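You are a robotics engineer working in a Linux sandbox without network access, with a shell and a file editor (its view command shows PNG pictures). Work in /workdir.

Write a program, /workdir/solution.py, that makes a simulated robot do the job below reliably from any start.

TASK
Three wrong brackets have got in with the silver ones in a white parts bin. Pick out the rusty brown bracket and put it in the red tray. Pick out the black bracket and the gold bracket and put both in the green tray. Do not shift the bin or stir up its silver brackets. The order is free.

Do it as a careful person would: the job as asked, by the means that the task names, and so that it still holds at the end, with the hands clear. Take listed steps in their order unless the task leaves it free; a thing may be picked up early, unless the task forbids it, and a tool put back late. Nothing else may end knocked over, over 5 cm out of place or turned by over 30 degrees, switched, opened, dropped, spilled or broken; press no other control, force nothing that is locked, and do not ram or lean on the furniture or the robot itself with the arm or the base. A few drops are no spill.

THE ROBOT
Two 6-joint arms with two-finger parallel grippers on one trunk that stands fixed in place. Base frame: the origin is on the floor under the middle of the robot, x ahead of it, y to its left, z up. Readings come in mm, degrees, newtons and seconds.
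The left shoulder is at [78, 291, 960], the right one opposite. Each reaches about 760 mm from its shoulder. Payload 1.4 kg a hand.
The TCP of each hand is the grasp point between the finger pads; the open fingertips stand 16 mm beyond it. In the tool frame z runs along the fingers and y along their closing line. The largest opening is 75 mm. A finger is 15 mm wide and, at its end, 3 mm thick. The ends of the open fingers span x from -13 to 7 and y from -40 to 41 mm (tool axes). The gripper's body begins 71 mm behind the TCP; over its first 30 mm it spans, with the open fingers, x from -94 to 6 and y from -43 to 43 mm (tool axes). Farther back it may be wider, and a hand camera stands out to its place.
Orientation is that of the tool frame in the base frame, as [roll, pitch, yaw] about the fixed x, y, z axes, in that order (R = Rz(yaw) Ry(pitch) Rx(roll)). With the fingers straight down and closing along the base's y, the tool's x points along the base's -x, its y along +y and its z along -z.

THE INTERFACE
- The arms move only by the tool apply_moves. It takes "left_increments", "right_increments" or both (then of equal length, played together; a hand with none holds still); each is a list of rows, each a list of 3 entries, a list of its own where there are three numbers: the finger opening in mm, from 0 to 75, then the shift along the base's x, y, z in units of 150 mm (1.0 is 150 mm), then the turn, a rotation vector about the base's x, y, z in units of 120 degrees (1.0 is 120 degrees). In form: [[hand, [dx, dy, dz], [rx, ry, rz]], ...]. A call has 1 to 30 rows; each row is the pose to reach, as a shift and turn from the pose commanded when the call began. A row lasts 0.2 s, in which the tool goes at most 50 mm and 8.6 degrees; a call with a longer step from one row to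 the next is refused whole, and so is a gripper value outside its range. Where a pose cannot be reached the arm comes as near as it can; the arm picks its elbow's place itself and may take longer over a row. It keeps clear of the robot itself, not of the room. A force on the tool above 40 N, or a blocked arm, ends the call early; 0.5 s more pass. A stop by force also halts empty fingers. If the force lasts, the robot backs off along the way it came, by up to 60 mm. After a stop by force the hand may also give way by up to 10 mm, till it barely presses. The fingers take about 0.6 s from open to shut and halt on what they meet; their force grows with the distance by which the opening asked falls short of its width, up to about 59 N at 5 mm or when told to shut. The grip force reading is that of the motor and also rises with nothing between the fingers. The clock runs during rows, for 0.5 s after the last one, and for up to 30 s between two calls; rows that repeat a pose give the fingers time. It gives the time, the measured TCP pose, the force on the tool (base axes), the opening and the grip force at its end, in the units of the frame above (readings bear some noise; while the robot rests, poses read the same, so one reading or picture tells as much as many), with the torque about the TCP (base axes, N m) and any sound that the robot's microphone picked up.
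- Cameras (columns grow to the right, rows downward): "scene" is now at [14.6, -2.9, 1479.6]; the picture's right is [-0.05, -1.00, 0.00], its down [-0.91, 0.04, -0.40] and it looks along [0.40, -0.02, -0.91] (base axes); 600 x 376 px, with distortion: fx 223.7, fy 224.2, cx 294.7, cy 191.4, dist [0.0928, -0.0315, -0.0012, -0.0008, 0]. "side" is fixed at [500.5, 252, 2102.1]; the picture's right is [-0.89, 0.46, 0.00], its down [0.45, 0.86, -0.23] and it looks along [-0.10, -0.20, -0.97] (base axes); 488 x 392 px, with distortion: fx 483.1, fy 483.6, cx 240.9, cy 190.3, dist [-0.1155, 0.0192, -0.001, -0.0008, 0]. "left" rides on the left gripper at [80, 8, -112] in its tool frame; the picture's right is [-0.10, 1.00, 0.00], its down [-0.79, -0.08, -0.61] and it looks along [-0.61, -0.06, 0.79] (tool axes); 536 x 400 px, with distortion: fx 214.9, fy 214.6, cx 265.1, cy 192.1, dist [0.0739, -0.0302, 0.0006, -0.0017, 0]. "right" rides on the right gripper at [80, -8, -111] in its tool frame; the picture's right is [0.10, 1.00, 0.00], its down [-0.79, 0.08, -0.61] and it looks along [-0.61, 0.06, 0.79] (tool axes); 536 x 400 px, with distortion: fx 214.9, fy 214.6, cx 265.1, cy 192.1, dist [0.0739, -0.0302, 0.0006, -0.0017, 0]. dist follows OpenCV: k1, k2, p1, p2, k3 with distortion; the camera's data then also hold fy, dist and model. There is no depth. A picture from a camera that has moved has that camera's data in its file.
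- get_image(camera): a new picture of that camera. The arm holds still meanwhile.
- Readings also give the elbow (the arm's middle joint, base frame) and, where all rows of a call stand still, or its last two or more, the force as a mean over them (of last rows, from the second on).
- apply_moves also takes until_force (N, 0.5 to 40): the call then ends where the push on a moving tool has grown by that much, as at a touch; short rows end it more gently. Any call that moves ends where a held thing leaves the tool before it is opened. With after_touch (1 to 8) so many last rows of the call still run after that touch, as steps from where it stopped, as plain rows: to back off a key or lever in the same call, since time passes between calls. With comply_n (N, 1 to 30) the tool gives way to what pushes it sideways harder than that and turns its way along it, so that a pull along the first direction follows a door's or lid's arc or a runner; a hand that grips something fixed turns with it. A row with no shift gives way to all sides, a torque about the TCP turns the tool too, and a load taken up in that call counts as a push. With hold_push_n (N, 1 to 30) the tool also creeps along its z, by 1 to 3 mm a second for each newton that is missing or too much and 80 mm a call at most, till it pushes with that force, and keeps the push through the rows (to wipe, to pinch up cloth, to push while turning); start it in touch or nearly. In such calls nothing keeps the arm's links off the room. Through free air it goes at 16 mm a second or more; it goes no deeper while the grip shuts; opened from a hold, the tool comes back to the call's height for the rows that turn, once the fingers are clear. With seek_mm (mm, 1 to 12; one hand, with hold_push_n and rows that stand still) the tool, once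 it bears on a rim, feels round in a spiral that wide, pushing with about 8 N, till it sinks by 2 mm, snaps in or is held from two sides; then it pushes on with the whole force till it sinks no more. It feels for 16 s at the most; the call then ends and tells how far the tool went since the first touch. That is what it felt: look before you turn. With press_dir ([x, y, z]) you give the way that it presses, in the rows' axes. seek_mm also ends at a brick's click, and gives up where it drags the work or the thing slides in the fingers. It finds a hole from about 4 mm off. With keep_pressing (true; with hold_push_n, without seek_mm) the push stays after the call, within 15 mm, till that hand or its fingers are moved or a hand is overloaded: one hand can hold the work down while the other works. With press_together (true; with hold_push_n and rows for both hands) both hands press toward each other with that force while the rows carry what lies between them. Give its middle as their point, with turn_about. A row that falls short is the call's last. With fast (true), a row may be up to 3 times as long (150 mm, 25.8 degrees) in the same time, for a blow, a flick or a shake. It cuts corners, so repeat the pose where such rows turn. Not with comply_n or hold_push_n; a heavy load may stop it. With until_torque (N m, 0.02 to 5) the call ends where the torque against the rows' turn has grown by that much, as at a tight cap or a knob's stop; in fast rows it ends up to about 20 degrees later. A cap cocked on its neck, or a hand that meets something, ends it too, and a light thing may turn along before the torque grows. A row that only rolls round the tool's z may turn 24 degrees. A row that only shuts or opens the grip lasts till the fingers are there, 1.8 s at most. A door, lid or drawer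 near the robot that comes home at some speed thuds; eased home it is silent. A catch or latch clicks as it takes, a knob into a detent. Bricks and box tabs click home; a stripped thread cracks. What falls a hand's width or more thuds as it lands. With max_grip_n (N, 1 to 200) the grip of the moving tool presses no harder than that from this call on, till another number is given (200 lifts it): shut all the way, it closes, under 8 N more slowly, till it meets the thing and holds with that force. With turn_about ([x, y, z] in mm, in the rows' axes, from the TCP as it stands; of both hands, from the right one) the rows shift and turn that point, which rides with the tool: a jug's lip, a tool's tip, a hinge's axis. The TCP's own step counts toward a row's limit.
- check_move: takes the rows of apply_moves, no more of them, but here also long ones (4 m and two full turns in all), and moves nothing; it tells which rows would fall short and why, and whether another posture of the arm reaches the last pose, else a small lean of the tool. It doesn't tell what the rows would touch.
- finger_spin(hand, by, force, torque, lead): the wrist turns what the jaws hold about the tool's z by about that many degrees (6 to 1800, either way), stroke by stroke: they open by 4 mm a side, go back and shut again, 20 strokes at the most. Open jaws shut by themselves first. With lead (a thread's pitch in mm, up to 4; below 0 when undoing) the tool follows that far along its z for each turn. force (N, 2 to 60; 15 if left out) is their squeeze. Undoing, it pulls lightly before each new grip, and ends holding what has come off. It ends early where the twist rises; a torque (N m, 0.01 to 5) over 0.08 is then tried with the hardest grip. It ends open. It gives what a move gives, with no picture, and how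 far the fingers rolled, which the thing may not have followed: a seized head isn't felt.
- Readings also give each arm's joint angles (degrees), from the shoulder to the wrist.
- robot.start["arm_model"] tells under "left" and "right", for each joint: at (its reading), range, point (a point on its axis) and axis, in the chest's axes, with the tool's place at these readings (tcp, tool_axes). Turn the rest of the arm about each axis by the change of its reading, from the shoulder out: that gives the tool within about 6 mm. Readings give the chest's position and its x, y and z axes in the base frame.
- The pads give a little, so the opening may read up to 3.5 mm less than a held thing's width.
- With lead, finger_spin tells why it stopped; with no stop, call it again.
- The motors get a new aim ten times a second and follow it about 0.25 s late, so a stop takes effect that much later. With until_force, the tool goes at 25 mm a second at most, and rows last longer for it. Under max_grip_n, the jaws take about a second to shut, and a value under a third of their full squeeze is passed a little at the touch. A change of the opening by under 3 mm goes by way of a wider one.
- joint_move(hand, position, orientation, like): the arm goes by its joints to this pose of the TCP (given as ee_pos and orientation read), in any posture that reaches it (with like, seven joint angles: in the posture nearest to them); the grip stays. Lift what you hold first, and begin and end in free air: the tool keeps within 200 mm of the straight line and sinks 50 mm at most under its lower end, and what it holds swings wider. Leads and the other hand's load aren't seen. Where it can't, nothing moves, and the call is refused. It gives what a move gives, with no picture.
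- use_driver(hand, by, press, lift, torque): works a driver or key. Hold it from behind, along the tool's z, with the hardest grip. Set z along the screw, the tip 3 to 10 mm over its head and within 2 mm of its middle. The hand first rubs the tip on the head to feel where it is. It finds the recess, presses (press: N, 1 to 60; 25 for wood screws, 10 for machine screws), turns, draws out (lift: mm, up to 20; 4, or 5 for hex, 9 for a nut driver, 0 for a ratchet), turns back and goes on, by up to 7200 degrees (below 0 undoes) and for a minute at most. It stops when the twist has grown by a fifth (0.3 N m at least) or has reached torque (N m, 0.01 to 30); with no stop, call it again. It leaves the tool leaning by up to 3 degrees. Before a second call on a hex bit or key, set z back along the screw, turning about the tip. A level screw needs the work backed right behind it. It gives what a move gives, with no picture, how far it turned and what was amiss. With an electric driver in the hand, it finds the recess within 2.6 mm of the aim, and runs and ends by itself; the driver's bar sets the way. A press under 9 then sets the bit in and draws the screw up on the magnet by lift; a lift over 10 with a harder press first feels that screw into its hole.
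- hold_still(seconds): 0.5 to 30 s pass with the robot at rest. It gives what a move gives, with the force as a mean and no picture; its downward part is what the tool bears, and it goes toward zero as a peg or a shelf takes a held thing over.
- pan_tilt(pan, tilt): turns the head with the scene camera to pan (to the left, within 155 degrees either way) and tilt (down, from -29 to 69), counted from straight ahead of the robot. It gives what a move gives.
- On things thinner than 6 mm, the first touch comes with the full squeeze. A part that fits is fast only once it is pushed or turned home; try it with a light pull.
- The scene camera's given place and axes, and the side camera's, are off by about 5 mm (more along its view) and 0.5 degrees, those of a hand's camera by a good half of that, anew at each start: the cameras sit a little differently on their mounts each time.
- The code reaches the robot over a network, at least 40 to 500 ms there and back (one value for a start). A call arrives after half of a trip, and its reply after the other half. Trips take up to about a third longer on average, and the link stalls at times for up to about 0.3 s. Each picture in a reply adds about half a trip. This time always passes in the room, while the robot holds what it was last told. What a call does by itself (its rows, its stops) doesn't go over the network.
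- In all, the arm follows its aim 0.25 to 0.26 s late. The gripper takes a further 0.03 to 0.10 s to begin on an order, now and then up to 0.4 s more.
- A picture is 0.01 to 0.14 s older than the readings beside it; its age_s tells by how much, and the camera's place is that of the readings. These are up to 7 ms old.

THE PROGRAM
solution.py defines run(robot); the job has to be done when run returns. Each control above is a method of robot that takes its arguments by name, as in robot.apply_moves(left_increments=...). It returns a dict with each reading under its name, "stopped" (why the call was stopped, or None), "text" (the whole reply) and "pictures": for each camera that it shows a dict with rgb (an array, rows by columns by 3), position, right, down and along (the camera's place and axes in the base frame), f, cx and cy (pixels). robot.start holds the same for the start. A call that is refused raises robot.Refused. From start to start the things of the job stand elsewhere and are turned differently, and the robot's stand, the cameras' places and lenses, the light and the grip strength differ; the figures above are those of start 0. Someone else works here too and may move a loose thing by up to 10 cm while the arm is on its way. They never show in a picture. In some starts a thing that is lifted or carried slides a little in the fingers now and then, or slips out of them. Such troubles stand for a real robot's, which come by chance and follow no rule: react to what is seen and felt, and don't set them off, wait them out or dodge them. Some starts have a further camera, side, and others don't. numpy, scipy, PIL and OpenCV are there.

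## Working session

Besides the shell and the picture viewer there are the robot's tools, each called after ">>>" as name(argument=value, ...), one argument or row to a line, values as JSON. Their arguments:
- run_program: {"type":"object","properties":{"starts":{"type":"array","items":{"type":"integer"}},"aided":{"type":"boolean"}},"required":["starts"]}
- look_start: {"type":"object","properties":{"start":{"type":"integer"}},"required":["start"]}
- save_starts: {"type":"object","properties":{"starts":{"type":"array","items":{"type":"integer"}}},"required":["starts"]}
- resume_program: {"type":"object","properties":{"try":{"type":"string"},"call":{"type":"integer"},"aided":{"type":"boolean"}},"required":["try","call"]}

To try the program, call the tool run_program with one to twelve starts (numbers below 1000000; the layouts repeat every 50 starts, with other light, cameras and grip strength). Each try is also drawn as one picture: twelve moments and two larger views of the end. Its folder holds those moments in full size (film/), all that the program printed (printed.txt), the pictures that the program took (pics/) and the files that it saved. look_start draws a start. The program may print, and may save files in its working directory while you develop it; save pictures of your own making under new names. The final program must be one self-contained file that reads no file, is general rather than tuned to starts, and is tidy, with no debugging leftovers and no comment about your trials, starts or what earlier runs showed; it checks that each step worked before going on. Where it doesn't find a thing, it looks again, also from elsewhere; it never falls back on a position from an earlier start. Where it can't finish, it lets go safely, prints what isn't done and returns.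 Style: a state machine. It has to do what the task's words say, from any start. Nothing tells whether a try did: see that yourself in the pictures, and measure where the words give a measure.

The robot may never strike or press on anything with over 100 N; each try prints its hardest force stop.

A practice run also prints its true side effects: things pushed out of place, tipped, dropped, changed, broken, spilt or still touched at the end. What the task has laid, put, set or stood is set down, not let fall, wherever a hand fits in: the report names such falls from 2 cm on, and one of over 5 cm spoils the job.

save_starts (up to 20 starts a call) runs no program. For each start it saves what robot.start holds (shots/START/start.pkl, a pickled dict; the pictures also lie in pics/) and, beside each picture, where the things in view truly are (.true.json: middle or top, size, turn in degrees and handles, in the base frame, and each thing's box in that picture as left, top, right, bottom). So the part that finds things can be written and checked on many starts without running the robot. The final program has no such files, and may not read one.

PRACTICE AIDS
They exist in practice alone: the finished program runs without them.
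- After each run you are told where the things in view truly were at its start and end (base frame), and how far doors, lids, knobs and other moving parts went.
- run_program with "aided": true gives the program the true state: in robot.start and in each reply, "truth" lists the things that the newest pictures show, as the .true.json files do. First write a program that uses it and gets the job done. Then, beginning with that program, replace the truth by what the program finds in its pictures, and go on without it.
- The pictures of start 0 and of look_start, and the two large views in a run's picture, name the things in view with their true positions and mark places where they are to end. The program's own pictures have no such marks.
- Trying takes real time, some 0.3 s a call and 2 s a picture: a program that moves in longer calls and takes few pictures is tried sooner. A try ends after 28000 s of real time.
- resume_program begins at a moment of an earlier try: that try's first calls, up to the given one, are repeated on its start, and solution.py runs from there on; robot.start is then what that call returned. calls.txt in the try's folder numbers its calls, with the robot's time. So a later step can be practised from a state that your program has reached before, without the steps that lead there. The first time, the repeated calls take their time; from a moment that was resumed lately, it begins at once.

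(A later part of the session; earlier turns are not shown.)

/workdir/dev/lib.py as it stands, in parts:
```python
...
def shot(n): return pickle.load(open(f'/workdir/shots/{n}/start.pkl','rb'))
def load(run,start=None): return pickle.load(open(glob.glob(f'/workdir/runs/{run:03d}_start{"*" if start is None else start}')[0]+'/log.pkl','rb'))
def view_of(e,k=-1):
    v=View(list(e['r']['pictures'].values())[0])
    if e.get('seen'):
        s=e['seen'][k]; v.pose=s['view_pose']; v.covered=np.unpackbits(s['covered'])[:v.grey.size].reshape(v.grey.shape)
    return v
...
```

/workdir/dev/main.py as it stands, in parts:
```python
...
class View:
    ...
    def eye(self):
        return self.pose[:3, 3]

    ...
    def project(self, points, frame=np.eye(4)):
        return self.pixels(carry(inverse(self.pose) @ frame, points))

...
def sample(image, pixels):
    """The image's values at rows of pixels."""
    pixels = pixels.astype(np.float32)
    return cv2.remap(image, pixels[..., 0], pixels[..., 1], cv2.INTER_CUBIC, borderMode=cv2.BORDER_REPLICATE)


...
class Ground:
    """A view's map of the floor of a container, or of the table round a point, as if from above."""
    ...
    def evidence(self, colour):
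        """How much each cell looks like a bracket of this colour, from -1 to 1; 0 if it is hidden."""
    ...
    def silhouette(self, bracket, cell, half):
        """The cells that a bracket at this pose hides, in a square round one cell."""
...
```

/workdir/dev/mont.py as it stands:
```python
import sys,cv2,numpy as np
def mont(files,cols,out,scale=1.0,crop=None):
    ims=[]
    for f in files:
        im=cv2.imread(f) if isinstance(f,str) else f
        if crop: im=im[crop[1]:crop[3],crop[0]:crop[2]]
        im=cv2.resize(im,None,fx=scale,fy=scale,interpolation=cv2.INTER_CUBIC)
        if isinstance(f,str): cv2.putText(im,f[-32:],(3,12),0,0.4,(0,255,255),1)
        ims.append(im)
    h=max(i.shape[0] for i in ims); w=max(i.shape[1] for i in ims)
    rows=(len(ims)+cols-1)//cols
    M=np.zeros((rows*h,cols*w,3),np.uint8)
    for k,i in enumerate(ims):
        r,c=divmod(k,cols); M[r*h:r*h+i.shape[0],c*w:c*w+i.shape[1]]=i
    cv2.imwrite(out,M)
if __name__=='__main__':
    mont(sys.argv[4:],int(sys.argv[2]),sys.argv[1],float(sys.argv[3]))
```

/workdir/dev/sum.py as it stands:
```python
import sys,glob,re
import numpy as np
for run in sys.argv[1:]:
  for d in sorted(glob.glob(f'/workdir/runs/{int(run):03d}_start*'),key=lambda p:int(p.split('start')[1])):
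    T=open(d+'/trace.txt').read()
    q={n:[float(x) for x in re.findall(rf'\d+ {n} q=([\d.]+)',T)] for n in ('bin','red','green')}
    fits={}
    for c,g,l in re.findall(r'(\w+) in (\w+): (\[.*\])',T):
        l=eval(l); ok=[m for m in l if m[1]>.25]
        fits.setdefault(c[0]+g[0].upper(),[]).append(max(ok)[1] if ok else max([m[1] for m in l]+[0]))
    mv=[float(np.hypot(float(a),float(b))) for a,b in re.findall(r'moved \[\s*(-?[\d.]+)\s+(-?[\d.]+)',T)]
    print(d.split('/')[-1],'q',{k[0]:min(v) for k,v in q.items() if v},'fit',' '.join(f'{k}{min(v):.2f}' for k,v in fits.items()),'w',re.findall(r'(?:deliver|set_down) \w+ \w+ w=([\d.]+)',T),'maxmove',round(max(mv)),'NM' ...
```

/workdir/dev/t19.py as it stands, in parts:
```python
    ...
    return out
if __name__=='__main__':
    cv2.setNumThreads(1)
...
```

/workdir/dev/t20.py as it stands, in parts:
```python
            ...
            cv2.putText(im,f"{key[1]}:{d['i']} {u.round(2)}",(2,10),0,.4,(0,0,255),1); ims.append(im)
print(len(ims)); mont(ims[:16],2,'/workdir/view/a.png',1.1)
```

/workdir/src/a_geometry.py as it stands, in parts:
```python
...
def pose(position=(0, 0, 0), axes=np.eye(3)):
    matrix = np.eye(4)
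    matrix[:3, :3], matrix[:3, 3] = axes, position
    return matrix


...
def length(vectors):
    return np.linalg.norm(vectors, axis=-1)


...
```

>>> run_program(
  starts=[4,6,7,9,11,13,14,16,17,18,19,20],
)

```text
start 4: the program ran to its end; ended at 182 s after 82 calls; force stops 0; side effects: none; picture: runs/013_start4/film.png
truly, at the start (base frame, mm): black bracket middle [426.0, 20.0, 824.0], turned 0.0 degrees; pass tray middle [379.0, 201.0, 794.0], turned -144.0 degrees; yellow zinc bracket middle [426.0, -7.0, 824.0], turned 0.0 degrees; rusty bracket middle [426.0, 47.0, 824.0], turned 0.0 degrees; reject tray middle [479.0, -135.0, 794.0], turned -130.0 degrees; steel bracket middle [474.0, 57.0, 824.0], turned -179.0 degrees; steel bracket middle [474.0, -19.0, 826.0], turned -13.0 degrees; steel bracket middle [478.0, 41.0, 824.0], turned 177.0 degrees; steel bracket middle [473.0, -2.0, 829.0], turned 153.0 degrees; steel bracket middle [472.0, 1.0, 829.0], turned 153.0 degrees; steel bracket middle [477.0, -18.0, 824.0], turned -11.0 degrees; steel bracket middle [467.0, 12.0, 824.0], turned 117.0 degrees; white parts bin middle [450.0, 20.0, 813.0], turned -90.0 degrees; steel bracket middle [475.0, 12.0, 827.0], turned 165.0 degrees; steel bracket middle [485.0, 26.0, 826.0], turned -93.0 degrees; steel bracket middle [492.0, 3.0, 831.0], turned 85.0 degrees
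truly, at the end (base frame, mm): black bracket middle [364.0, 189.0, 788.0], turned 7.0 degrees; pass tray middle [379.0, 201.0, 794.0], turned -144.0 degrees; yellow zinc bracket middle [396.0, 211.0, 788.0], turned -49.0 degrees; rusty bracket middle [479.0, -135.0, 788.0], turned 23.0 degrees; reject tray middle [479.0, -135.0, 794.0], turned -130.0 degrees; steel bracket middle [474.0, 57.0, 824.0], turned -179.0 degrees; steel bracket middle [474.0, -19.0, 826.0], turned -13.0 degrees; steel bracket middle [621.0, 340.0, 783.0], turned 8.0 degrees; steel bracket middle [477.0, -18.0, 824.0], turned -11.0 degrees; steel bracket middle [478.0, 41.0, 824.0], turned 177.0 degrees; steel bracket middle [621.0, 274.0, 784.0], turned -26.0 degrees; steel bracket middle [473.0, -2.0, 829.0], turned 153.0 degrees; steel bracket middle [472.0, 0.0, 829.0], turned 153.0 degrees; white parts bin middle [450.0, 20.0, 813.0], turned -90.0 degrees; steel bracket middle [485.0, 26.0, 826.0], turned -93.0 degrees; steel bracket middle [467.0, 12.0, 824.0], turned 118.0 degrees
truly, parts that move: lamp button slides from 0 (shut) to 2 (open) mm: -0 at the start, -0 to -0 on the way, -0 at the end
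83 calls; {'survey': 1, 'approach': 3, 'grasp': 3, 'deliver': 3}

start 6: the program ran to its end; ended at 184 s after 79 calls; force stops 0; side effects: none; picture: runs/013_start6/film.png
truly, at the start (base frame, mm): black bracket middle [426.0, 20.0, 824.0], turned 0.0 degrees; pass tray middle [470.0, 308.0, 794.0], turned 102.0 degrees; yellow zinc bracket middle [426.0, -7.0, 824.0], turned 0.0 degrees; rusty bracket middle [426.0, 47.0, 824.0], turned 0.0 degrees; reject tray middle [437.0, -139.0, 794.0], turned -73.0 degrees; steel bracket middle [474.0, -19.0, 826.0], turned -13.0 degrees; steel bracket middle [472.0, 1.0, 829.0], turned 153.0 degrees; steel bracket middle [473.0, -2.0, 829.0], turned 153.0 degrees; steel bracket middle [467.0, 12.0, 824.0], turned 117.0 degrees; white parts bin middle [450.0, 20.0, 813.0], turned -90.0 degrees; steel bracket middle [475.0, 12.0, 827.0], turned 165.0 degrees; steel bracket middle [474.0, 57.0, 824.0], turned -179.0 degrees; steel bracket middle [492.0, 3.0, 831.0], turned 85.0 degrees; steel bracket middle [478.0, 41.0, 824.0], turned 177.0 degrees; steel bracket middle [485.0, 26.0, 826.0], turned -93.0 degrees; steel bracket middle [621.0, 274.0, 784.0], turned -26.0 degrees
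truly, at the end (base frame, mm): black bracket middle [475.0, 288.0, 788.0], turned 12.0 degrees; pass tray middle [470.0, 308.0, 794.0], turned 102.0 degrees; yellow zinc bracket middle [469.0, 332.0, 789.0], turned 19.0 degrees; rusty bracket middle [440.0, -139.0, 788.0], turned 25.0 degrees; reject tray middle [437.0, -139.0, 794.0], turned -73.0 degrees; steel bracket middle [474.0, 57.0, 824.0], turned -179.0 degrees; steel bracket middle [474.0, -19.0, 826.0], turned -13.0 degrees; steel bracket middle [621.0, 340.0, 783.0], turned 8.0 degrees; steel bracket middle [478.0, 41.0, 824.0], turned 177.0 degrees; steel bracket middle [473.0, -2.0, 829.0], turned 153.0 degrees; steel bracket middle [472.0, 1.0, 829.0], turned 153.0 degrees; steel bracket middle [621.0, 274.0, 784.0], turned -26.0 degrees; white parts bin middle [450.0, 20.0, 813.0], turned -90.0 degrees; steel bracket middle [467.0, 12.0, 824.0], turned 118.0 degrees; steel bracket middle [492.0, 3.0, 831.0], turned 86.0 degrees; steel bracket middle [485.0, 26.0, 826.0], turned -93.0 degrees
80 calls; {'survey': 1, 'approach': 3, 'grasp': 3, 'deliver': 3}

start 7: the program ran to its end; ended at 180 s after 86 calls; force stops 0; side effects: none; picture: runs/013_start7/film.png
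truly, at the start (base frame, mm): black bracket middle [476.0, 20.0, 824.0], turned 0.0 degrees; pass tray middle [494.0, 182.0, 794.0], turned -174.0 degrees; yellow zinc bracket middle [476.0, -7.0, 824.0], turned 0.0 degrees; rusty bracket middle [476.0, 47.0, 824.0], turned 0.0 degrees; reject tray middle [461.0, -119.0, 794.0], turned -101.0 degrees; steel bracket middle [524.0, 57.0, 824.0], turned -179.0 degrees; white parts bin middle [500.0, 20.0, 813.0], turned -90.0 degrees; steel bracket middle [528.0, 41.0, 824.0], turned 177.0 degrees; steel bracket middle [517.0, 12.0, 824.0], turned 117.0 degrees; steel bracket middle [525.0, 12.0, 827.0], turned 165.0 degrees; steel bracket middle [522.0, 1.0, 829.0], turned 153.0 degrees; steel bracket middle [535.0, 26.0, 826.0], turned -93.0 degrees; steel bracket middle [523.0, -2.0, 829.0], turned 153.0 degrees; steel bracket middle [524.0, -19.0, 826.0], turned -13.0 degrees; steel bracket middle [542.0, 3.0, 831.0], turned 85.0 degrees; steel bracket middle [527.0, -18.0, 824.0], turned -11.0 degrees
truly, at the end (base frame, mm): black bracket middle [519.0, 184.0, 789.0], turned 3.0 degrees; pass tray middle [494.0, 182.0, 794.0], turned -174.0 degrees; yellow zinc bracket middle [477.0, 177.0, 788.0], turned -15.0 degrees; rusty bracket middle [462.0, -118.0, 788.0], turned 24.0 degrees; reject tray middle [461.0, -119.0, 794.0], turned -101.0 degrees; steel bracket middle [524.0, 57.0, 824.0], turned -179.0 degrees; steel bracket middle [528.0, 41.0, 824.0], turned 177.0 degrees
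87 calls; {'survey': 1, 'approach': 3, 'grasp': 3, 'deliver': 3}

start 9: the program ran to its end; ended at 174 s after 85 calls; force stops 0; side effects: none; picture: runs/013_start9/film.png
truly, at the start (base frame, mm): black bracket middle [426.0, 70.0, 824.0], turned 0.0 degrees; pass tray middle [474.0, 277.0, 794.0], turned -167.0 degrees; yellow zinc bracket middle [426.0, 43.0, 824.0], turned 0.0 degrees; rusty bracket middle [426.0, 97.0, 824.0], turned 0.0 degrees; reject tray middle [517.0, -186.0, 794.0], turned 112.0 degrees; steel bracket middle [474.0, 107.0, 824.0], turned -179.0 degrees; steel bracket middle [478.0, 91.0, 824.0], turned 177.0 degrees; white parts bin middle [450.0, 70.0, 813.0], turned -90.0 degrees; steel bracket middle [467.0, 62.0, 824.0], turned 117.0 degrees; steel bracket middle [475.0, 62.0, 827.0], turned 165.0 degrees; steel bracket middle [473.0, 48.0, 829.0], turned 153.0 degrees; steel bracket middle [485.0, 76.0, 826.0], turned -93.0 degrees; steel bracket middle [474.0, 31.0, 826.0], turned -13.0 degrees; steel bracket middle [492.0, 53.0, 831.0], turned 85.0 degrees; steel bracket middle [621.0, 324.0, 784.0], turned -26.0 degrees; steel bracket middle [675.0, 250.0, 784.0], turned -85.0 degrees
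truly, at the end (base frame, mm): black bracket middle [497.0, 283.0, 788.0], turned -2.0 degrees; pass tray middle [474.0, 277.0, 794.0], turned -167.0 degrees; yellow zinc bracket middle [456.0, 272.0, 788.0], turned 0.0 degrees; rusty bracket middle [518.0, -186.0, 788.0], turned 13.0 degrees; reject tray middle [517.0, -186.0, 794.0], turned 112.0 degrees; steel bracket middle [474.0, 107.0, 824.0], turned -179.0 degrees; steel bracket middle [478.0, 91.0, 824.0], turned 177.0 degrees; white parts bin middle [450.0, 70.0, 813.0], turned -90.0 degrees; steel bracket middle [485.0, 76.0, 826.0], turned -93.0 degrees; steel bracket middle [621.0, 390.0, 783.0], turned 8.0 degrees; steel bracket middle [467.0, 62.0, 824.0], turned 118.0 degrees; steel bracket middle [475.0, 62.0, 827.0], turned 165.0 degrees; steel bracket middle [621.0, 324.0, 784.0], turned -26.0 degrees; steel bracket middle [472.0, 51.0, 829.0], turned 153.0 degrees; steel bracket middle [473.0, 48.0, 829.0], turned 153.0 degrees; steel bracket middle [492.0, 53.0, 831.0], turned 86.0 degrees
truly, parts that move: lamp button slides from 0 (shut) to 2 (open) mm: -0 at the start, -0 to -0 on the way, -0 at the end
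86 calls; {'survey': 1, 'approach': 3, 'grasp': 3, 'deliver': 3}

start 11: the program ran to its end; ended at 232 s after 89 calls; force stops 0; side effects: none; picture: runs/013_start11/film.png
truly, at the start (base frame, mm): black bracket middle [426.0, 20.0, 824.0], turned 0.0 degrees; pass tray middle [473.0, 290.0, 794.0], turned 110.0 degrees; yellow zinc bracket middle [426.0, -7.0, 824.0], turned 0.0 degrees; rusty bracket middle [426.0, 47.0, 824.0], turned 0.0 degrees; reject tray middle [495.0, -135.0, 794.0], turned -76.0 degrees; steel bracket middle [474.0, 57.0, 824.0], turned -179.0 degrees; steel bracket middle [478.0, 41.0, 824.0], turned 177.0 degrees; steel bracket middle [474.0, -19.0, 826.0], turned -13.0 degrees; steel bracket middle [473.0, -2.0, 829.0], turned 153.0 degrees; steel bracket middle [472.0, 1.0, 829.0], turned 153.0 degrees; white parts bin middle [450.0, 20.0, 813.0], turned -90.0 degrees; steel bracket middle [475.0, 12.0, 827.0], turned 165.0 degrees; steel bracket middle [485.0, 26.0, 826.0], turned -93.0 degrees; steel bracket middle [492.0, 3.0, 831.0], turned 85.0 degrees; steel bracket middle [621.0, 274.0, 784.0], turned -26.0 degrees; steel bracket middle [621.0, 340.0, 783.0], turned 8.0 degrees
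truly, at the end (base frame, mm): black bracket middle [467.0, 311.0, 788.0], turned 29.0 degrees; pass tray middle [473.0, 290.0, 794.0], turned 110.0 degrees; yellow zinc bracket middle [483.0, 270.0, 788.0], turned 9.0 degrees; rusty bracket middle [494.0, -135.0, 788.0], turned 18.0 degrees; reject tray middle [495.0, -135.0, 794.0], turned -76.0 degrees; steel bracket middle [474.0, 57.0, 824.0], turned -179.0 degrees; steel bracket middle [478.0, 41.0, 824.0], turned 177.0 degrees; steel bracket middle [474.0, -19.0, 826.0], turned -13.0 degrees; steel bracket middle [621.0, 340.0, 783.0], turned 8.0 degrees; steel bracket middle [621.0, 274.0, 784.0], turned -26.0 degrees; steel bracket middle [473.0, -2.0, 829.0], turned 153.0 degrees; white parts bin middle [450.0, 20.0, 813.0], turned -90.0 degrees; steel bracket middle [472.0, 1.0, 829.0], turned 153.0 degrees; steel bracket middle [485.0, 26.0, 826.0], turned -93.0 degrees; steel bracket middle [467.0, 12.0, 824.0], turned 118.0 degrees; steel bracket middle [475.0, 12.0, 827.0], turned 165.0 degrees
90 calls; {'survey': 1, 'approach': 3, 'grasp': 3, 'deliver': 3}

start 13: the program ran to its end; ended at 196 s after 82 calls; force stops 0; side effects: none; picture: runs/013_start13/film.png
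truly, at the start (base frame, mm): black bracket middle [476.0, 20.0, 824.0], turned 0.0 degrees; pass tray middle [552.0, 163.0, 794.0], turned -86.0 degrees; yellow zinc bracket middle [476.0, -7.0, 824.0], turned 0.0 degrees; rusty bracket middle [476.0, 47.0, 824.0], turned 0.0 degrees; reject tray middle [460.0, -170.0, 794.0], turned 40.0 degrees; steel bracket middle [524.0, 57.0, 824.0], turned -179.0 degrees; steel bracket middle [524.0, -19.0, 826.0], turned -13.0 degrees; steel bracket middle [523.0, -2.0, 829.0], turned 153.0 degrees; steel bracket middle [522.0, 1.0, 829.0], turned 153.0 degrees; steel bracket middle [528.0, 41.0, 824.0], turned 177.0 degrees; steel bracket middle [527.0, -18.0, 824.0], turned -11.0 degrees; white parts bin middle [500.0, 20.0, 813.0], turned -90.0 degrees; steel bracket middle [517.0, 12.0, 824.0], turned 117.0 degrees; steel bracket middle [525.0, 12.0, 827.0], turned 165.0 degrees; steel bracket middle [535.0, 26.0, 826.0], turned -93.0 degrees; steel bracket middle [542.0, 3.0, 831.0], turned 85.0 degrees
truly, at the end (base frame, mm): black bracket middle [556.0, 140.0, 788.0], turned -78.0 degrees; pass tray middle [552.0, 163.0, 794.0], turned -86.0 degrees; yellow zinc bracket middle [555.0, 185.0, 788.0], turned 3.0 degrees; rusty bracket middle [459.0, -172.0, 788.0], turned 16.0 degrees; reject tray middle [460.0, -170.0, 794.0], turned 40.0 degrees; steel bracket middle [524.0, 57.0, 824.0], turned -179.0 degrees; steel bracket middle [524.0, -19.0, 826.0], turned -13.0 degrees; steel bracket middle [527.0, -18.0, 824.0], turned -11.0 degrees; steel bracket middle [528.0, 41.0, 824.0], turned 177.0 degrees; steel bracket middle [523.0, -2.0, 829.0], turned 153.0 degrees
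truly, parts that move: lamp button slides from 0 (shut) to 2 (open) mm: -0 at the start, -0 to -0 on the way, -0 at the end
83 calls; {'survey': 1, 'approach': 3, 'grasp': 3, 'deliver': 3}

start 14: the program ran to its end; ended at 180 s after 83 calls; force stops 0; side effects: none; picture: runs/013_start14/film.png
truly, at the start (base frame, mm): black bracket middle [426.0, -30.0, 824.0], turned 0.0 degrees; pass tray middle [563.0, 113.0, 794.0], turned -43.0 degrees; yellow zinc bracket middle [426.0, -57.0, 824.0], turned 0.0 degrees; rusty bracket middle [426.0, -3.0, 824.0], turned 0.0 degrees; reject tray middle [458.0, -242.0, 794.0], turned 90.0 degrees; steel bracket middle [474.0, -69.0, 826.0], turned -13.0 degrees; steel bracket middle [473.0, -52.0, 829.0], turned 153.0 degrees; steel bracket middle [472.0, -49.0, 829.0], turned 153.0 degrees; steel bracket middle [467.0, -38.0, 824.0], turned 117.0 degrees; steel bracket middle [475.0, -38.0, 827.0], turned 165.0 degrees; steel bracket middle [474.0, 7.0, 824.0], turned -179.0 degrees; white parts bin middle [450.0, -30.0, 813.0], turned -90.0 degrees; steel bracket middle [492.0, -47.0, 831.0], turned 85.0 degrees; steel bracket middle [478.0, -9.0, 824.0], turned 177.0 degrees; steel bracket middle [485.0, -24.0, 826.0], turned -93.0 degrees; steel bracket middle [621.0, 224.0, 784.0], turned -26.0 degrees
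truly, at the end (base frame, mm): black bracket middle [581.0, 97.0, 788.0], turned -25.0 degrees; pass tray middle [563.0, 113.0, 794.0], turned -43.0 degrees; yellow zinc bracket middle [549.0, 125.0, 788.0], turned -24.0 degrees; rusty bracket middle [459.0, -243.0, 788.0], turned 3.0 degrees; reject tray middle [458.0, -242.0, 794.0], turned 90.0 degrees; steel bracket middle [474.0, -69.0, 826.0], turned -13.0 degrees; steel bracket middle [477.0, -68.0, 824.0], turned -11.0 degrees; steel bracket middle [473.0, -52.0, 829.0], turned 153.0 degrees; steel bracket middle [472.0, -50.0, 829.0], turned 153.0 degrees; steel bracket middle [621.0, 290.0, 783.0], turned 8.0 degrees; steel bracket middle [467.0, -38.0, 824.0], turned 118.0 degrees; steel bracket middle [474.0, 7.0, 824.0], turned -179.0 degrees; steel bracket middle [475.0, -38.0, 827.0], turned 165.0 degrees; steel bracket middle [492.0, -47.0, 831.0], turned 86.0 degrees; steel bracket middle [621.0, 224.0, 784.0], turned -26.0 degrees; white parts bin middle [450.0, -30.0, 813.0], turned -90.0 degrees
truly, parts that move: lamp button slides from 0 (shut) to 2 (open) mm: -0 at the start, -0 to -0 on the way, -0 at the end
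84 calls; {'survey': 1, 'approach': 3, 'grasp': 3, 'deliver': 3}

start 16: the program ran to its end; ended at 183 s after 83 calls; force stops 0; side effects: none; picture: runs/013_start16/film.png
truly, at the start (base frame, mm): black bracket middle [426.0, 70.0, 824.0], turned 0.0 degrees; pass tray middle [401.0, 321.0, 794.0], turned 2.0 degrees; yellow zinc bracket middle [426.0, 43.0, 824.0], turned 0.0 degrees; rusty bracket middle [426.0, 97.0, 824.0], turned 0.0 degrees; reject tray middle [537.0, -88.0, 794.0], turned 127.0 degrees; steel bracket middle [474.0, 31.0, 826.0], turned -13.0 degrees; steel bracket middle [477.0, 32.0, 824.0], turned -11.0 degrees; steel bracket middle [473.0, 48.0, 829.0], turned 153.0 degrees; steel bracket middle [472.0, 51.0, 829.0], turned 153.0 degrees; steel bracket middle [467.0, 62.0, 824.0], turned 117.0 degrees; steel bracket middle [474.0, 107.0, 824.0], turned -179.0 degrees; white parts bin middle [450.0, 70.0, 813.0], turned -90.0 degrees; steel bracket middle [475.0, 62.0, 827.0], turned 165.0 degrees; steel bracket middle [478.0, 91.0, 824.0], turned 177.0 degrees; steel bracket middle [492.0, 53.0, 831.0], turned 85.0 degrees; steel bracket middle [485.0, 76.0, 826.0], turned -93.0 degrees
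truly, at the end (base frame, mm): black bracket middle [422.0, 322.0, 788.0], turned 4.0 degrees; pass tray middle [401.0, 321.0, 794.0], turned 2.0 degrees; yellow zinc bracket middle [383.0, 322.0, 789.0], turned 5.0 degrees; rusty bracket middle [538.0, -89.0, 788.0], turned 22.0 degrees; reject tray middle [537.0, -88.0, 794.0], turned 127.0 degrees; steel bracket middle [474.0, 107.0, 824.0], turned -179.0 degrees; steel bracket middle [478.0, 91.0, 824.0], turned 177.0 degrees; white parts bin middle [450.0, 70.0, 813.0], turned -90.0 degrees; steel bracket middle [485.0, 76.0, 826.0], turned -93.0 degrees; steel bracket middle [467.0, 62.0, 824.0], turned 118.0 degrees; steel bracket middle [475.0, 62.0, 827.0], turned 165.0 degrees; steel bracket middle [621.0, 390.0, 783.0], turned 8.0 degrees; steel bracket middle [621.0, 324.0, 784.0], turned -26.0 degrees; steel bracket middle [472.0, 51.0, 829.0], turned 153.0 degrees; steel bracket middle [473.0, 48.0, 829.0], turned 153.0 degrees; steel bracket middle [492.0, 53.0, 831.0], turned 86.0 degrees
84 calls; {'survey': 1, 'approach': 3, 'grasp': 3, 'deliver': 3}

start 17: the program ran to its end; ended at 202 s after 82 calls; force stops 0; side effects: none; picture: runs/013_start17/film.png
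truly, at the start (base frame, mm): black bracket middle [476.0, -30.0, 824.0], turned 0.0 degrees; pass tray middle [517.0, 120.0, 794.0], turned -47.0 degrees; yellow zinc bracket middle [476.0, -57.0, 824.0], turned 0.0 degrees; rusty bracket middle [476.0, -3.0, 824.0], turned 0.0 degrees; reject tray middle [434.0, -252.0, 794.0], turned 48.0 degrees; steel bracket middle [524.0, -69.0, 826.0], turned -13.0 degrees; steel bracket middle [523.0, -52.0, 829.0], turned 153.0 degrees; steel bracket middle [522.0, -49.0, 829.0], turned 153.0 degrees; steel bracket middle [517.0, -38.0, 824.0], turned 117.0 degrees; white parts bin middle [500.0, -30.0, 813.0], turned -90.0 degrees; steel bracket middle [525.0, -38.0, 827.0], turned 165.0 degrees; steel bracket middle [542.0, -47.0, 831.0], turned 85.0 degrees; steel bracket middle [535.0, -24.0, 826.0], turned -93.0 degrees; steel bracket middle [528.0, -9.0, 824.0], turned 177.0 degrees; steel bracket middle [524.0, 7.0, 824.0], turned -179.0 degrees
truly, at the end (base frame, mm): black bracket middle [505.0, 134.0, 788.0], turned -35.0 degrees; pass tray middle [517.0, 120.0, 794.0], turned -47.0 degrees; yellow zinc bracket middle [534.0, 105.0, 788.0], turned -37.0 degrees; rusty bracket middle [435.0, -252.0, 788.0], turned 9.0 degrees; reject tray middle [434.0, -252.0, 794.0], turned 48.0 degrees; steel bracket middle [524.0, -69.0, 826.0], turned -13.0 degrees; steel bracket middle [523.0, -52.0, 829.0], turned 153.0 degrees; steel bracket middle [522.0, -50.0, 829.0], turned 153.0 degrees; steel bracket middle [517.0, -39.0, 824.0], turned 118.0 degrees
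truly, parts that move: lamp button slides from 0 (shut) to 2 (open) mm: -0 at the start, -0 to -0 on the way, -0 at the end
83 calls; {'survey': 1, 'approach': 3, 'grasp': 3, 'deliver': 3}

start 18: the program ran to its end; ended at 203 s after 80 calls; force stops 0; side effects: none; picture: runs/013_start18/film.png
truly, at the start (base frame, mm): black bracket middle [476.0, -30.0, 824.0], turned 0.0 degrees; pass tray middle [434.0, 174.0, 794.0], turned -1.0 degrees; yellow zinc bracket middle [476.0, -57.0, 824.0], turned 0.0 degrees; rusty bracket middle [476.0, -3.0, 824.0], turned 0.0 degrees; reject tray middle [446.0, -211.0, 794.0], turned 124.0 degrees; steel bracket middle [524.0, -69.0, 826.0], turned -13.0 degrees; steel bracket middle [523.0, -52.0, 829.0], turned 153.0 degrees; steel bracket middle [527.0, -68.0, 824.0], turned -11.0 degrees; steel bracket middle [522.0, -49.0, 829.0], turned 153.0 degrees; steel bracket middle [517.0, -38.0, 824.0], turned 117.0 degrees; white parts bin middle [500.0, -30.0, 813.0], turned -90.0 degrees; steel bracket middle [525.0, -38.0, 827.0], turned 165.0 degrees; steel bracket middle [542.0, -47.0, 831.0], turned 85.0 degrees; steel bracket middle [535.0, -24.0, 826.0], turned -93.0 degrees; steel bracket middle [528.0, -9.0, 824.0], turned 177.0 degrees; steel bracket middle [524.0, 7.0, 824.0], turned -179.0 degrees
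truly, at the end (base frame, mm): black bracket middle [414.0, 175.0, 788.0], turned -21.0 degrees; pass tray middle [434.0, 174.0, 794.0], turned -1.0 degrees; yellow zinc bracket middle [455.0, 173.0, 788.0], turned -18.0 degrees; rusty bracket middle [447.0, -211.0, 788.0], turned 8.0 degrees; reject tray middle [446.0, -211.0, 794.0], turned 124.0 degrees; steel bracket middle [524.0, -69.0, 826.0], turned -13.0 degrees; steel bracket middle [527.0, -68.0, 824.0], turned -11.0 degrees; steel bracket middle [523.0, -52.0, 829.0], turned 153.0 degrees; steel bracket middle [522.0, -49.0, 829.0], turned 153.0 degrees; steel bracket middle [517.0, -38.0, 824.0], turned 118.0 degrees; steel bracket middle [525.0, -38.0, 827.0], turned 165.0 degrees; steel bracket middle [542.0, -47.0, 831.0], turned 86.0 degrees; white parts bin middle [500.0, -30.0, 813.0], turned -90.0 degrees
81 calls; {'survey': 1, 'approach': 3, 'grasp': 3, 'deliver': 3}

start 19: the program ran to its end; ended at 167 s after 80 calls; force stops 0; side effects: none; picture: runs/013_start19/film.png
truly, at the start (base frame, mm): black bracket middle [426.0, 20.0, 824.0], turned 0.0 degrees; pass tray middle [481.0, 247.0, 794.0], turned 6.0 degrees; yellow zinc bracket middle [426.0, -7.0, 824.0], turned 0.0 degrees; rusty bracket middle [426.0, 47.0, 824.0], turned 0.0 degrees; reject tray middle [498.0, -259.0, 794.0], turned 173.0 degrees; steel bracket middle [474.0, 57.0, 824.0], turned -179.0 degrees; steel bracket middle [474.0, -19.0, 826.0], turned -13.0 degrees; steel bracket middle [478.0, 41.0, 824.0], turned 177.0 degrees; steel bracket middle [473.0, -2.0, 829.0], turned 153.0 degrees; white parts bin middle [450.0, 20.0, 813.0], turned -90.0 degrees; steel bracket middle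 [467.0, 12.0, 824.0], turned 117.0 degrees; steel bracket middle [475.0, 12.0, 827.0], turned 165.0 degrees; steel bracket middle [485.0, 26.0, 826.0], turned -93.0 degrees; steel bracket middle [492.0, 3.0, 831.0], turned 85.0 degrees; steel bracket middle [621.0, 274.0, 784.0], turned -26.0 degrees; steel bracket middle [675.0, 200.0, 784.0], turned -85.0 degrees
truly, at the end (base frame, mm): black bracket middle [502.0, 248.0, 788.0], turned -7.0 degrees; pass tray middle [481.0, 247.0, 794.0], turned 6.0 degrees; yellow zinc bracket middle [463.0, 244.0, 788.0], turned -6.0 degrees; rusty bracket middle [503.0, -260.0, 788.0], turned 4.0 degrees; reject tray middle [498.0, -259.0, 794.0], turned 173.0 degrees; steel bracket middle [474.0, 57.0, 824.0], turned -179.0 degrees; steel bracket middle [478.0, 41.0, 824.0], turned 177.0 degrees; steel bracket middle [621.0, 340.0, 783.0], turned 8.0 degrees; steel bracket middle [474.0, -19.0, 826.0], turned -13.0 degrees; steel bracket middle [621.0, 274.0, 784.0], turned -26.0 degrees; white parts bin middle [450.0, 20.0, 813.0], turned -90.0 degrees; steel bracket middle [485.0, 26.0, 826.0], turned -93.0 degrees; steel bracket middle [473.0, -2.0, 829.0], turned 153.0 degrees; steel bracket middle [467.0, 12.0, 824.0], turned 118.0 degrees; steel bracket middle [472.0, 1.0, 829.0], turned 153.0 degrees; steel bracket middle [475.0, 12.0, 827.0], turned 165.0 degrees
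truly, parts that move: lamp button slides from 0 (shut) to 2 (open) mm: -0 at the start, -0 to -0 on the way, -0 at the end
81 calls; {'survey': 1, 'approach': 3, 'grasp': 3, 'deliver': 3}

start 20: the program ran to its end; ended at 212 s after 86 calls; force stops 0; side effects: none; picture: runs/013_start20/film.png
truly, at the start (base frame, mm): black bracket middle [426.0, 20.0, 824.0], turned 0.0 degrees; pass tray middle [501.0, 253.0, 794.0], turned 32.0 degrees; yellow zinc bracket middle [426.0, -7.0, 824.0], turned 0.0 degrees; rusty bracket middle [426.0, 47.0, 824.0], turned 0.0 degrees; reject tray middle [362.0, -201.0, 794.0], turned 145.0 degrees; steel bracket middle [474.0, 57.0, 824.0], turned -179.0 degrees; steel bracket middle [478.0, 41.0, 824.0], turned 177.0 degrees; white parts bin middle [450.0, 20.0, 813.0], turned -90.0 degrees; steel bracket middle [467.0, 12.0, 824.0], turned 117.0 degrees; steel bracket middle [475.0, 12.0, 827.0], turned 165.0 degrees; steel bracket middle [485.0, 26.0, 826.0], turned -93.0 degrees; steel bracket middle [472.0, 1.0, 829.0], turned 153.0 degrees; steel bracket middle [473.0, -2.0, 829.0], turned 153.0 degrees; steel bracket middle [474.0, -19.0, 826.0], turned -13.0 degrees; steel bracket middle [492.0, 3.0, 831.0], turned 85.0 degrees; steel bracket middle [621.0, 274.0, 784.0], turned -26.0 degrees
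truly, at the end (base frame, mm): black bracket middle [522.0, 265.0, 788.0], turned 38.0 degrees; pass tray middle [501.0, 253.0, 794.0], turned 32.0 degrees; yellow zinc bracket middle [486.0, 241.0, 788.0], turned 6.0 degrees; rusty bracket middle [362.0, -200.0, 788.0], turned 19.0 degrees; reject tray middle [362.0, -201.0, 794.0], turned 145.0 degrees; steel bracket middle [474.0, 57.0, 824.0], turned -179.0 degrees; steel bracket middle [621.0, 340.0, 783.0], turned 8.0 degrees; steel bracket middle [478.0, 41.0, 824.0], turned 177.0 degrees; steel bracket middle [474.0, -19.0, 826.0], turned -13.0 degrees; steel bracket middle [621.0, 274.0, 784.0], turned -26.0 degrees; steel bracket middle [473.0, -2.0, 829.0], turned 153.0 degrees; white parts bin middle [450.0, 20.0, 813.0], turned -90.0 degrees; steel bracket middle [472.0, 1.0, 829.0], turned 153.0 degrees; steel bracket middle [485.0, 26.0, 826.0], turned -93.0 degrees; steel bracket middle [467.0, 12.0, 824.0], turned 118.0 degrees; steel bracket middle [475.0, 12.0, 827.0], turned 165.0 degrees
truly, parts that move: lamp button slides from 0 (shut) to 2 (open) mm: -0 at the start, -0 to -0 on the way, -0 at the end; right cupboard left door turns from 0 (shut) to 100 (open) degrees: 0 at the start, 0 to 0 on the way, 0 at the end
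87 calls; {'survey': 1, 'approach': 3, 'grasp': 3, 'deliver': 3}
```

```bash
cd /workdir; cp -r src src_ok13; python dev/sum.py 13
```

```text
013_start4 q {'b': 0.77, 'r': 0.65, 'g': 0.67} fit rB0.58 gB0.67 bB0.56 rR0.68 gG0.66 bG0.17 w ['13.7', '13.7', '13.4', '13.4', '13.7', '13.7'] maxmove 20 NM 0 steerF 0 !! 0 snd 0
013_start6 q {'b': 0.74, 'r': 0.8, 'g': 0.89} fit rB0.55 gB0.67 bB0.00 rR0.62 gG0.50 bG0.61 w ['13.5', '13.5', '13.5', '13.5', '13.8', '13.8'] maxmove 18 NM 0 steerF 0 !! 0 snd 0
013_start7 q {'b': 0.76, 'r': 0.78, 'g': 0.65} fit rB0.49 gB0.73 bB0.52 rR0.77 gG0.80 bG0.38 w ['13.4', '13.4', '13.4', '13.4', '13.5', '13.5'] maxmove 20 NM 0 steerF 0 !! 0 snd 0
013_start9 q {'b': 0.69, 'r': 0.85, 'g': 0.86} fit rB0.39 gB0.66 bB0.54 rR0.76 gG0.94 bG0.31 w ['13.5', '13.5', '13.2', '13.2', '13.6', '13.6'] maxmove 31 NM 0 steerF 0 !! 0 snd 0
013_start11 q {'b': 0.66, 'r': 0.72, 'g': 0.91} fit rB0.59 gB0.68 bB0.50 rR0.80 gG0.00 bG0.49 w ['13.6', '13.6', '13.6', '13.6', '13.6', '13.6'] maxmove 9 NM 0 steerF 0 !! 0 snd 0
013_start13 q {'b': 0.8, 'r': 0.91, 'g': 0.78} fit rB0.58 gB0.67 bB0.61 rR0.62 gG0.65 bG0.30 w ['13.5', '13.4', '13.7', '13.7', '13.4', '13.4'] maxmove 21 NM 0 steerF 0 !! 0 snd 0
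013_start14 q {'b': 0.81, 'r': 0.92, 'g': 0.81} fit rB0.60 gB0.70 bB0.55 rR0.65 gG0.33 bG0.48 w ['13.8', '13.8', '13.3', '13.3', '13.5', '13.5'] maxmove 13 NM 0 steerF 0 !! 0 snd 0
013_start16 q {'b': 0.7, 'r': 0.85, 'g': 0.85} fit rB0.42 gB0.62 bB0.51 rR0.70 gG0.72 bG0.53 w ['13.0', '13.0', '13.6', '13.5', '13.4', '13.4'] maxmove 13 NM 0 steerF 0 !! 0 snd 0
013_start17 q {'b': 0.7, 'r': 0.95, 'g': 0.69} fit rB0.59 gB0.60 bB0.46 rR0.55 gG0.68 bG0.32 w ['13.4', '13.4', '13.4', '13.4', '13.7', '13.6'] maxmove 11 NM 0 steerF 0 !! 0 snd 0
013_start18 q {'b': 0.77, 'r': 0.94, 'g': 0.93} fit rB0.61 gB0.55 bB0.55 rR0.82 gG0.83 bG0.53 w ['13.7', '13.6', '13.8', '13.7', '13.8', '13.8'] maxmove 22 NM 0 steerF 0 !! 0 snd 0
013_start19 q {'b': 0.77, 'r': 0.88, 'g': 0.93} fit rB0.63 gB0.73 bB0.41 rR0.78 gG0.89 bG0.47 w ['13.4', '13.4', '13.4', '13.4', '13.7', '13.7'] maxmove 14 NM 0 steerF 0 !! 0 snd 0
013_start20 q {'b': 0.78, 'r': 0.96, 'g': 0.88} fit rB0.60 gB0.67 bB0.52 rR0.67 gG0.13 bG0.06 w ['13.3', '13.3', '13.3', '13.3', '13.5', '13.4'] maxmove 9 NM 0 steerF 0 !! 0 snd 0
```

```bash
cd /workdir; export OMP_NUM_THREADS=1 OPENBLAS_NUM_THREADS=1; cat > dev/gl.py <<'E'
from lib import *
def grounds(runs):
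    for run in runs:
        for d in sorted(glob.glob(f'/workdir/runs/{run:03d}_start*'),key=lambda p:int(p.split('start')[1])):
            st=int(d.split('start')[1]); L=pickle.load(open(d+'/log.pkl','rb'))
            for i,e in enumerate(L):
                if 'ground' in e: yield run,st,i,e
def ground(e):
    v=view_of(e); return v,Ground(v,*e['ground'])
def panel(e,colour,label):
    v,G=ground(e); px=v.project(G.cells,e['ground'][1])
    rgb=np.clip(sample(v.rgb,px),0,255); rgb=(255*(rgb/255)**.7).astype(np.uint8)[...,::-1]
    g=lambda x:cv2.cvtColor(np.clip(x*127+128,0,255).astype(np.uint8),cv2.COLOR_GRAY2BGR)
    s=np.s_[35:-35,30:-30]
    im=np.hstack([rgb[s],g(G.evidence(colour))[s]]); cv2.putText(im,label,(2,10),0,.4,(0,0,255),1); return im
if __name__=='__main__':
    ims=[]
    for run,st,i,e in grounds([int(x) for x in sys.argv[2:]]):
        for c,g,f in e.get('found',[]):
            ok=[m for m in f if m[1]>.25]; fit=max(ok,key=lambda m:m[0])[1] if ok else max([m[1] for m in f]+[0])
            if fit<float(sys.argv[1]) and g!='table': ims.append(panel(e,c,f'{st}:{i} {c} {fit:.2f}'))
    print(len(ims)); mont(ims[:20],4,'/workdir/view/a.png',1.1)
E
python dev/gl.py 0.35 12 13
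```

```text
19
```

View /workdir/view/a.png

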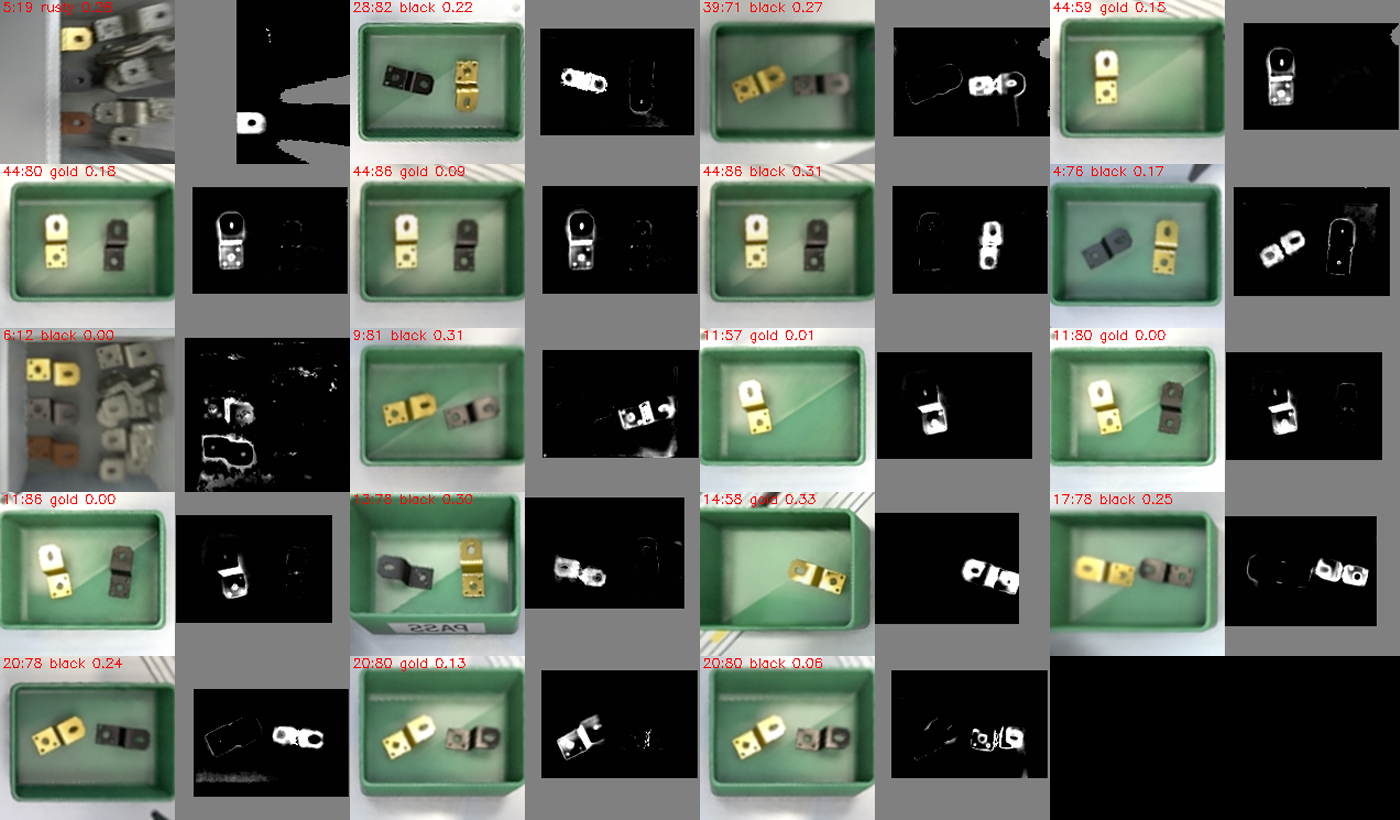

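```bash
cd /workdir; export OMP_NUM_THREADS=1 OPENBLAS_NUM_THREADS=1; cat > dev/t22.py <<'E'
from gl import *
rows=[]
for run,st,i,e in grounds([11,12,13]):
    if e['ground'][0]!='bin' or (run,st)==(11,28): continue
    v,G=ground(e)
    if G.eye[2]<110: continue
    B=pose((-24,0,-21.5)); cell=np.unravel_index(length(G.cells[...,:2]-B[:2,3]).argmin(),G.seen.shape)
    m=G.silhouette(B,cell,29); w=tuple(slice(k-29,k+30) for k in cell)
    ins=(cv2.erode(m,np.ones((3,3)))>.9)&G.seen[w]; out=((cv2.dilate(m,np.ones((13,13)))-cv2.dilate(m,np.ones((5,5))))>.9)&G.seen[w]
    t=(G.tints-np.median(G.tints[:,G.seen&G.floor],1)[:,None,None])[(slice(None),)+w]
    f=np.stack([t[0],t[1],t[0]+t[1],t[2]])
    rows.append((st,i,np.median(f[:,ins],1),np.percentile(f[3,ins],80),np.median(f[:,out],1),np.percentile(f[2,out],85),np.percentile(f[3,out],15),np.median(G.tints[:,G.seen&G.floor],1)))
rows.sort(key=lambda r:-r[3])
for r in rows[:12]+rows[-4:]: print(r[0],r[1],'in',r[2],'l80',round(float(r[3]),2),'out',r[4],'p85',round(float(r[5]),2),'l15',round(float(r[6]),2),'usual',r[7])
print(len(rows),'purple in',np.percentile([r[2][2] for r in rows],[0,10,50,100]),'purple out85',np.percentile([r[5] for r in rows],[0,50,90,100]),'l15 out',np.percentile([r[6] for r in rows],[0,10,50]))
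E
python dev/t22.py
```

```text
39 11 in [-0.02  0.01 -0.01  0.30] l80 0.54 out [-0.01  0.01 -0.01 -0.01] p85 0.01 l15 -0.26 usual [-0.04 -0.13  4.09]
39 32 in [ 0.00 -0.01 -0.01  0.25] l80 0.44 out [-0.00 -0.00 -0.00 -0.06] p85 0.02 l15 -0.32 usual [-0.03 -0.14  4.21]
6 12 in [ 0.06  0.06  0.12 -0.04] l80 0.17 out [-0.04  0.07  0.03  0.01] p85 0.09 l15 -0.18 usual [ 0.01 -0.16  4.06]
39 51 in [ 0.03 -0.03 -0.00  0.01] l80 0.14 out [ 0.02 -0.04 -0.02 -0.26] p85 0.02 l15 -0.91 usual [-0.03 -0.14  4.06]
17 13 in [ 0.01  0.13  0.13 -0.23] l80 0.03 out [-0.03  0.03 -0.01  0.06] p85 0.02 l15 -0.09 usual [-0.07 -0.04  3.80]
5 71 in [ 0.01  0.09  0.09 -0.59] l80 -0.29 out [-0.01  0.01  0.00  0.06] p85 0.03 l15 -0.04 usual [-0.04 -0.10  4.34]
44 11 in [ 0.05  0.08  0.13 -0.60] l80 -0.3 out [-0.04  0.06  0.02  0.05] p85 0.06 l15 -0.25 usual [-0.03 -0.11  3.97]
10 13 in [ 0.05  0.08  0.13 -0.57] l80 -0.33 out [-0.04  0.05  0.02  0.07] p85 0.06 l15 -0.29 usual [-0.07 -0.08  4.17]
37 12 in [ 0.06  0.05  0.10 -0.56] l80 -0.34 out [-0.04  0.06  0.02  0.05] p85 0.07 l15 -0.21 usual [-0.01 -0.16  4.17]
16 12 in [ 0.03  0.09  0.13 -0.53] l80 -0.37 out [-0.04  0.06  0.02 -0.04] p85 0.06 l15 -0.44 usual [-0.04 -0.07  4.09]
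11 11 in [ 0.06  0.06  0.12 -0.77] l80 -0.37 out [-0.04  0.05  0.01  0.02] p85 0.03 l15 -0.23 usual [-0.01 -0.13  4.15]
19 13 in [ 0.05  0.04  0.09 -0.72] l80 -0.4 out [-0.04  0.05  0.02  0.05] p85 0.04 l15 -0.23 usual [-0.01 -0.15  3.95]
16 60 in [-0.00  0.07  0.07 -0.81] l80 -0.68 out [-0.01  0.03  0.02 -0.00] p85 0.06 l15 -0.08 usual [-0.10 -0.02  4.22]
37 58 in [-0.00  0.09  0.08 -0.82] l80 -0.69 out [-0.01  0.02  0.02 -0.02] p85 0.07 l15 -0.09 usual [ 0.05 -0.17  4.12]
5 46 in [-0.03  0.09  0.05 -0.87] l80 -0.72 out [-0.01  0.02  0.01  0.00] p85 0.07 l15 -0.14 usual [-0.04 -0.10  4.25]
10 68 in [-0.02  0.09  0.07 -1.06] l80 -0.78 out [-0.01  0.01  0.00  0.03] p85 0.03 l15 -0.05 usual [-0.12 -0.05  3.95]
57 purple in [-0.01  0.06  0.09  0.13] purple out85 [0.01 0.03 0.07 0.09] l15 out [-0.91 -0.25 -0.09]
```

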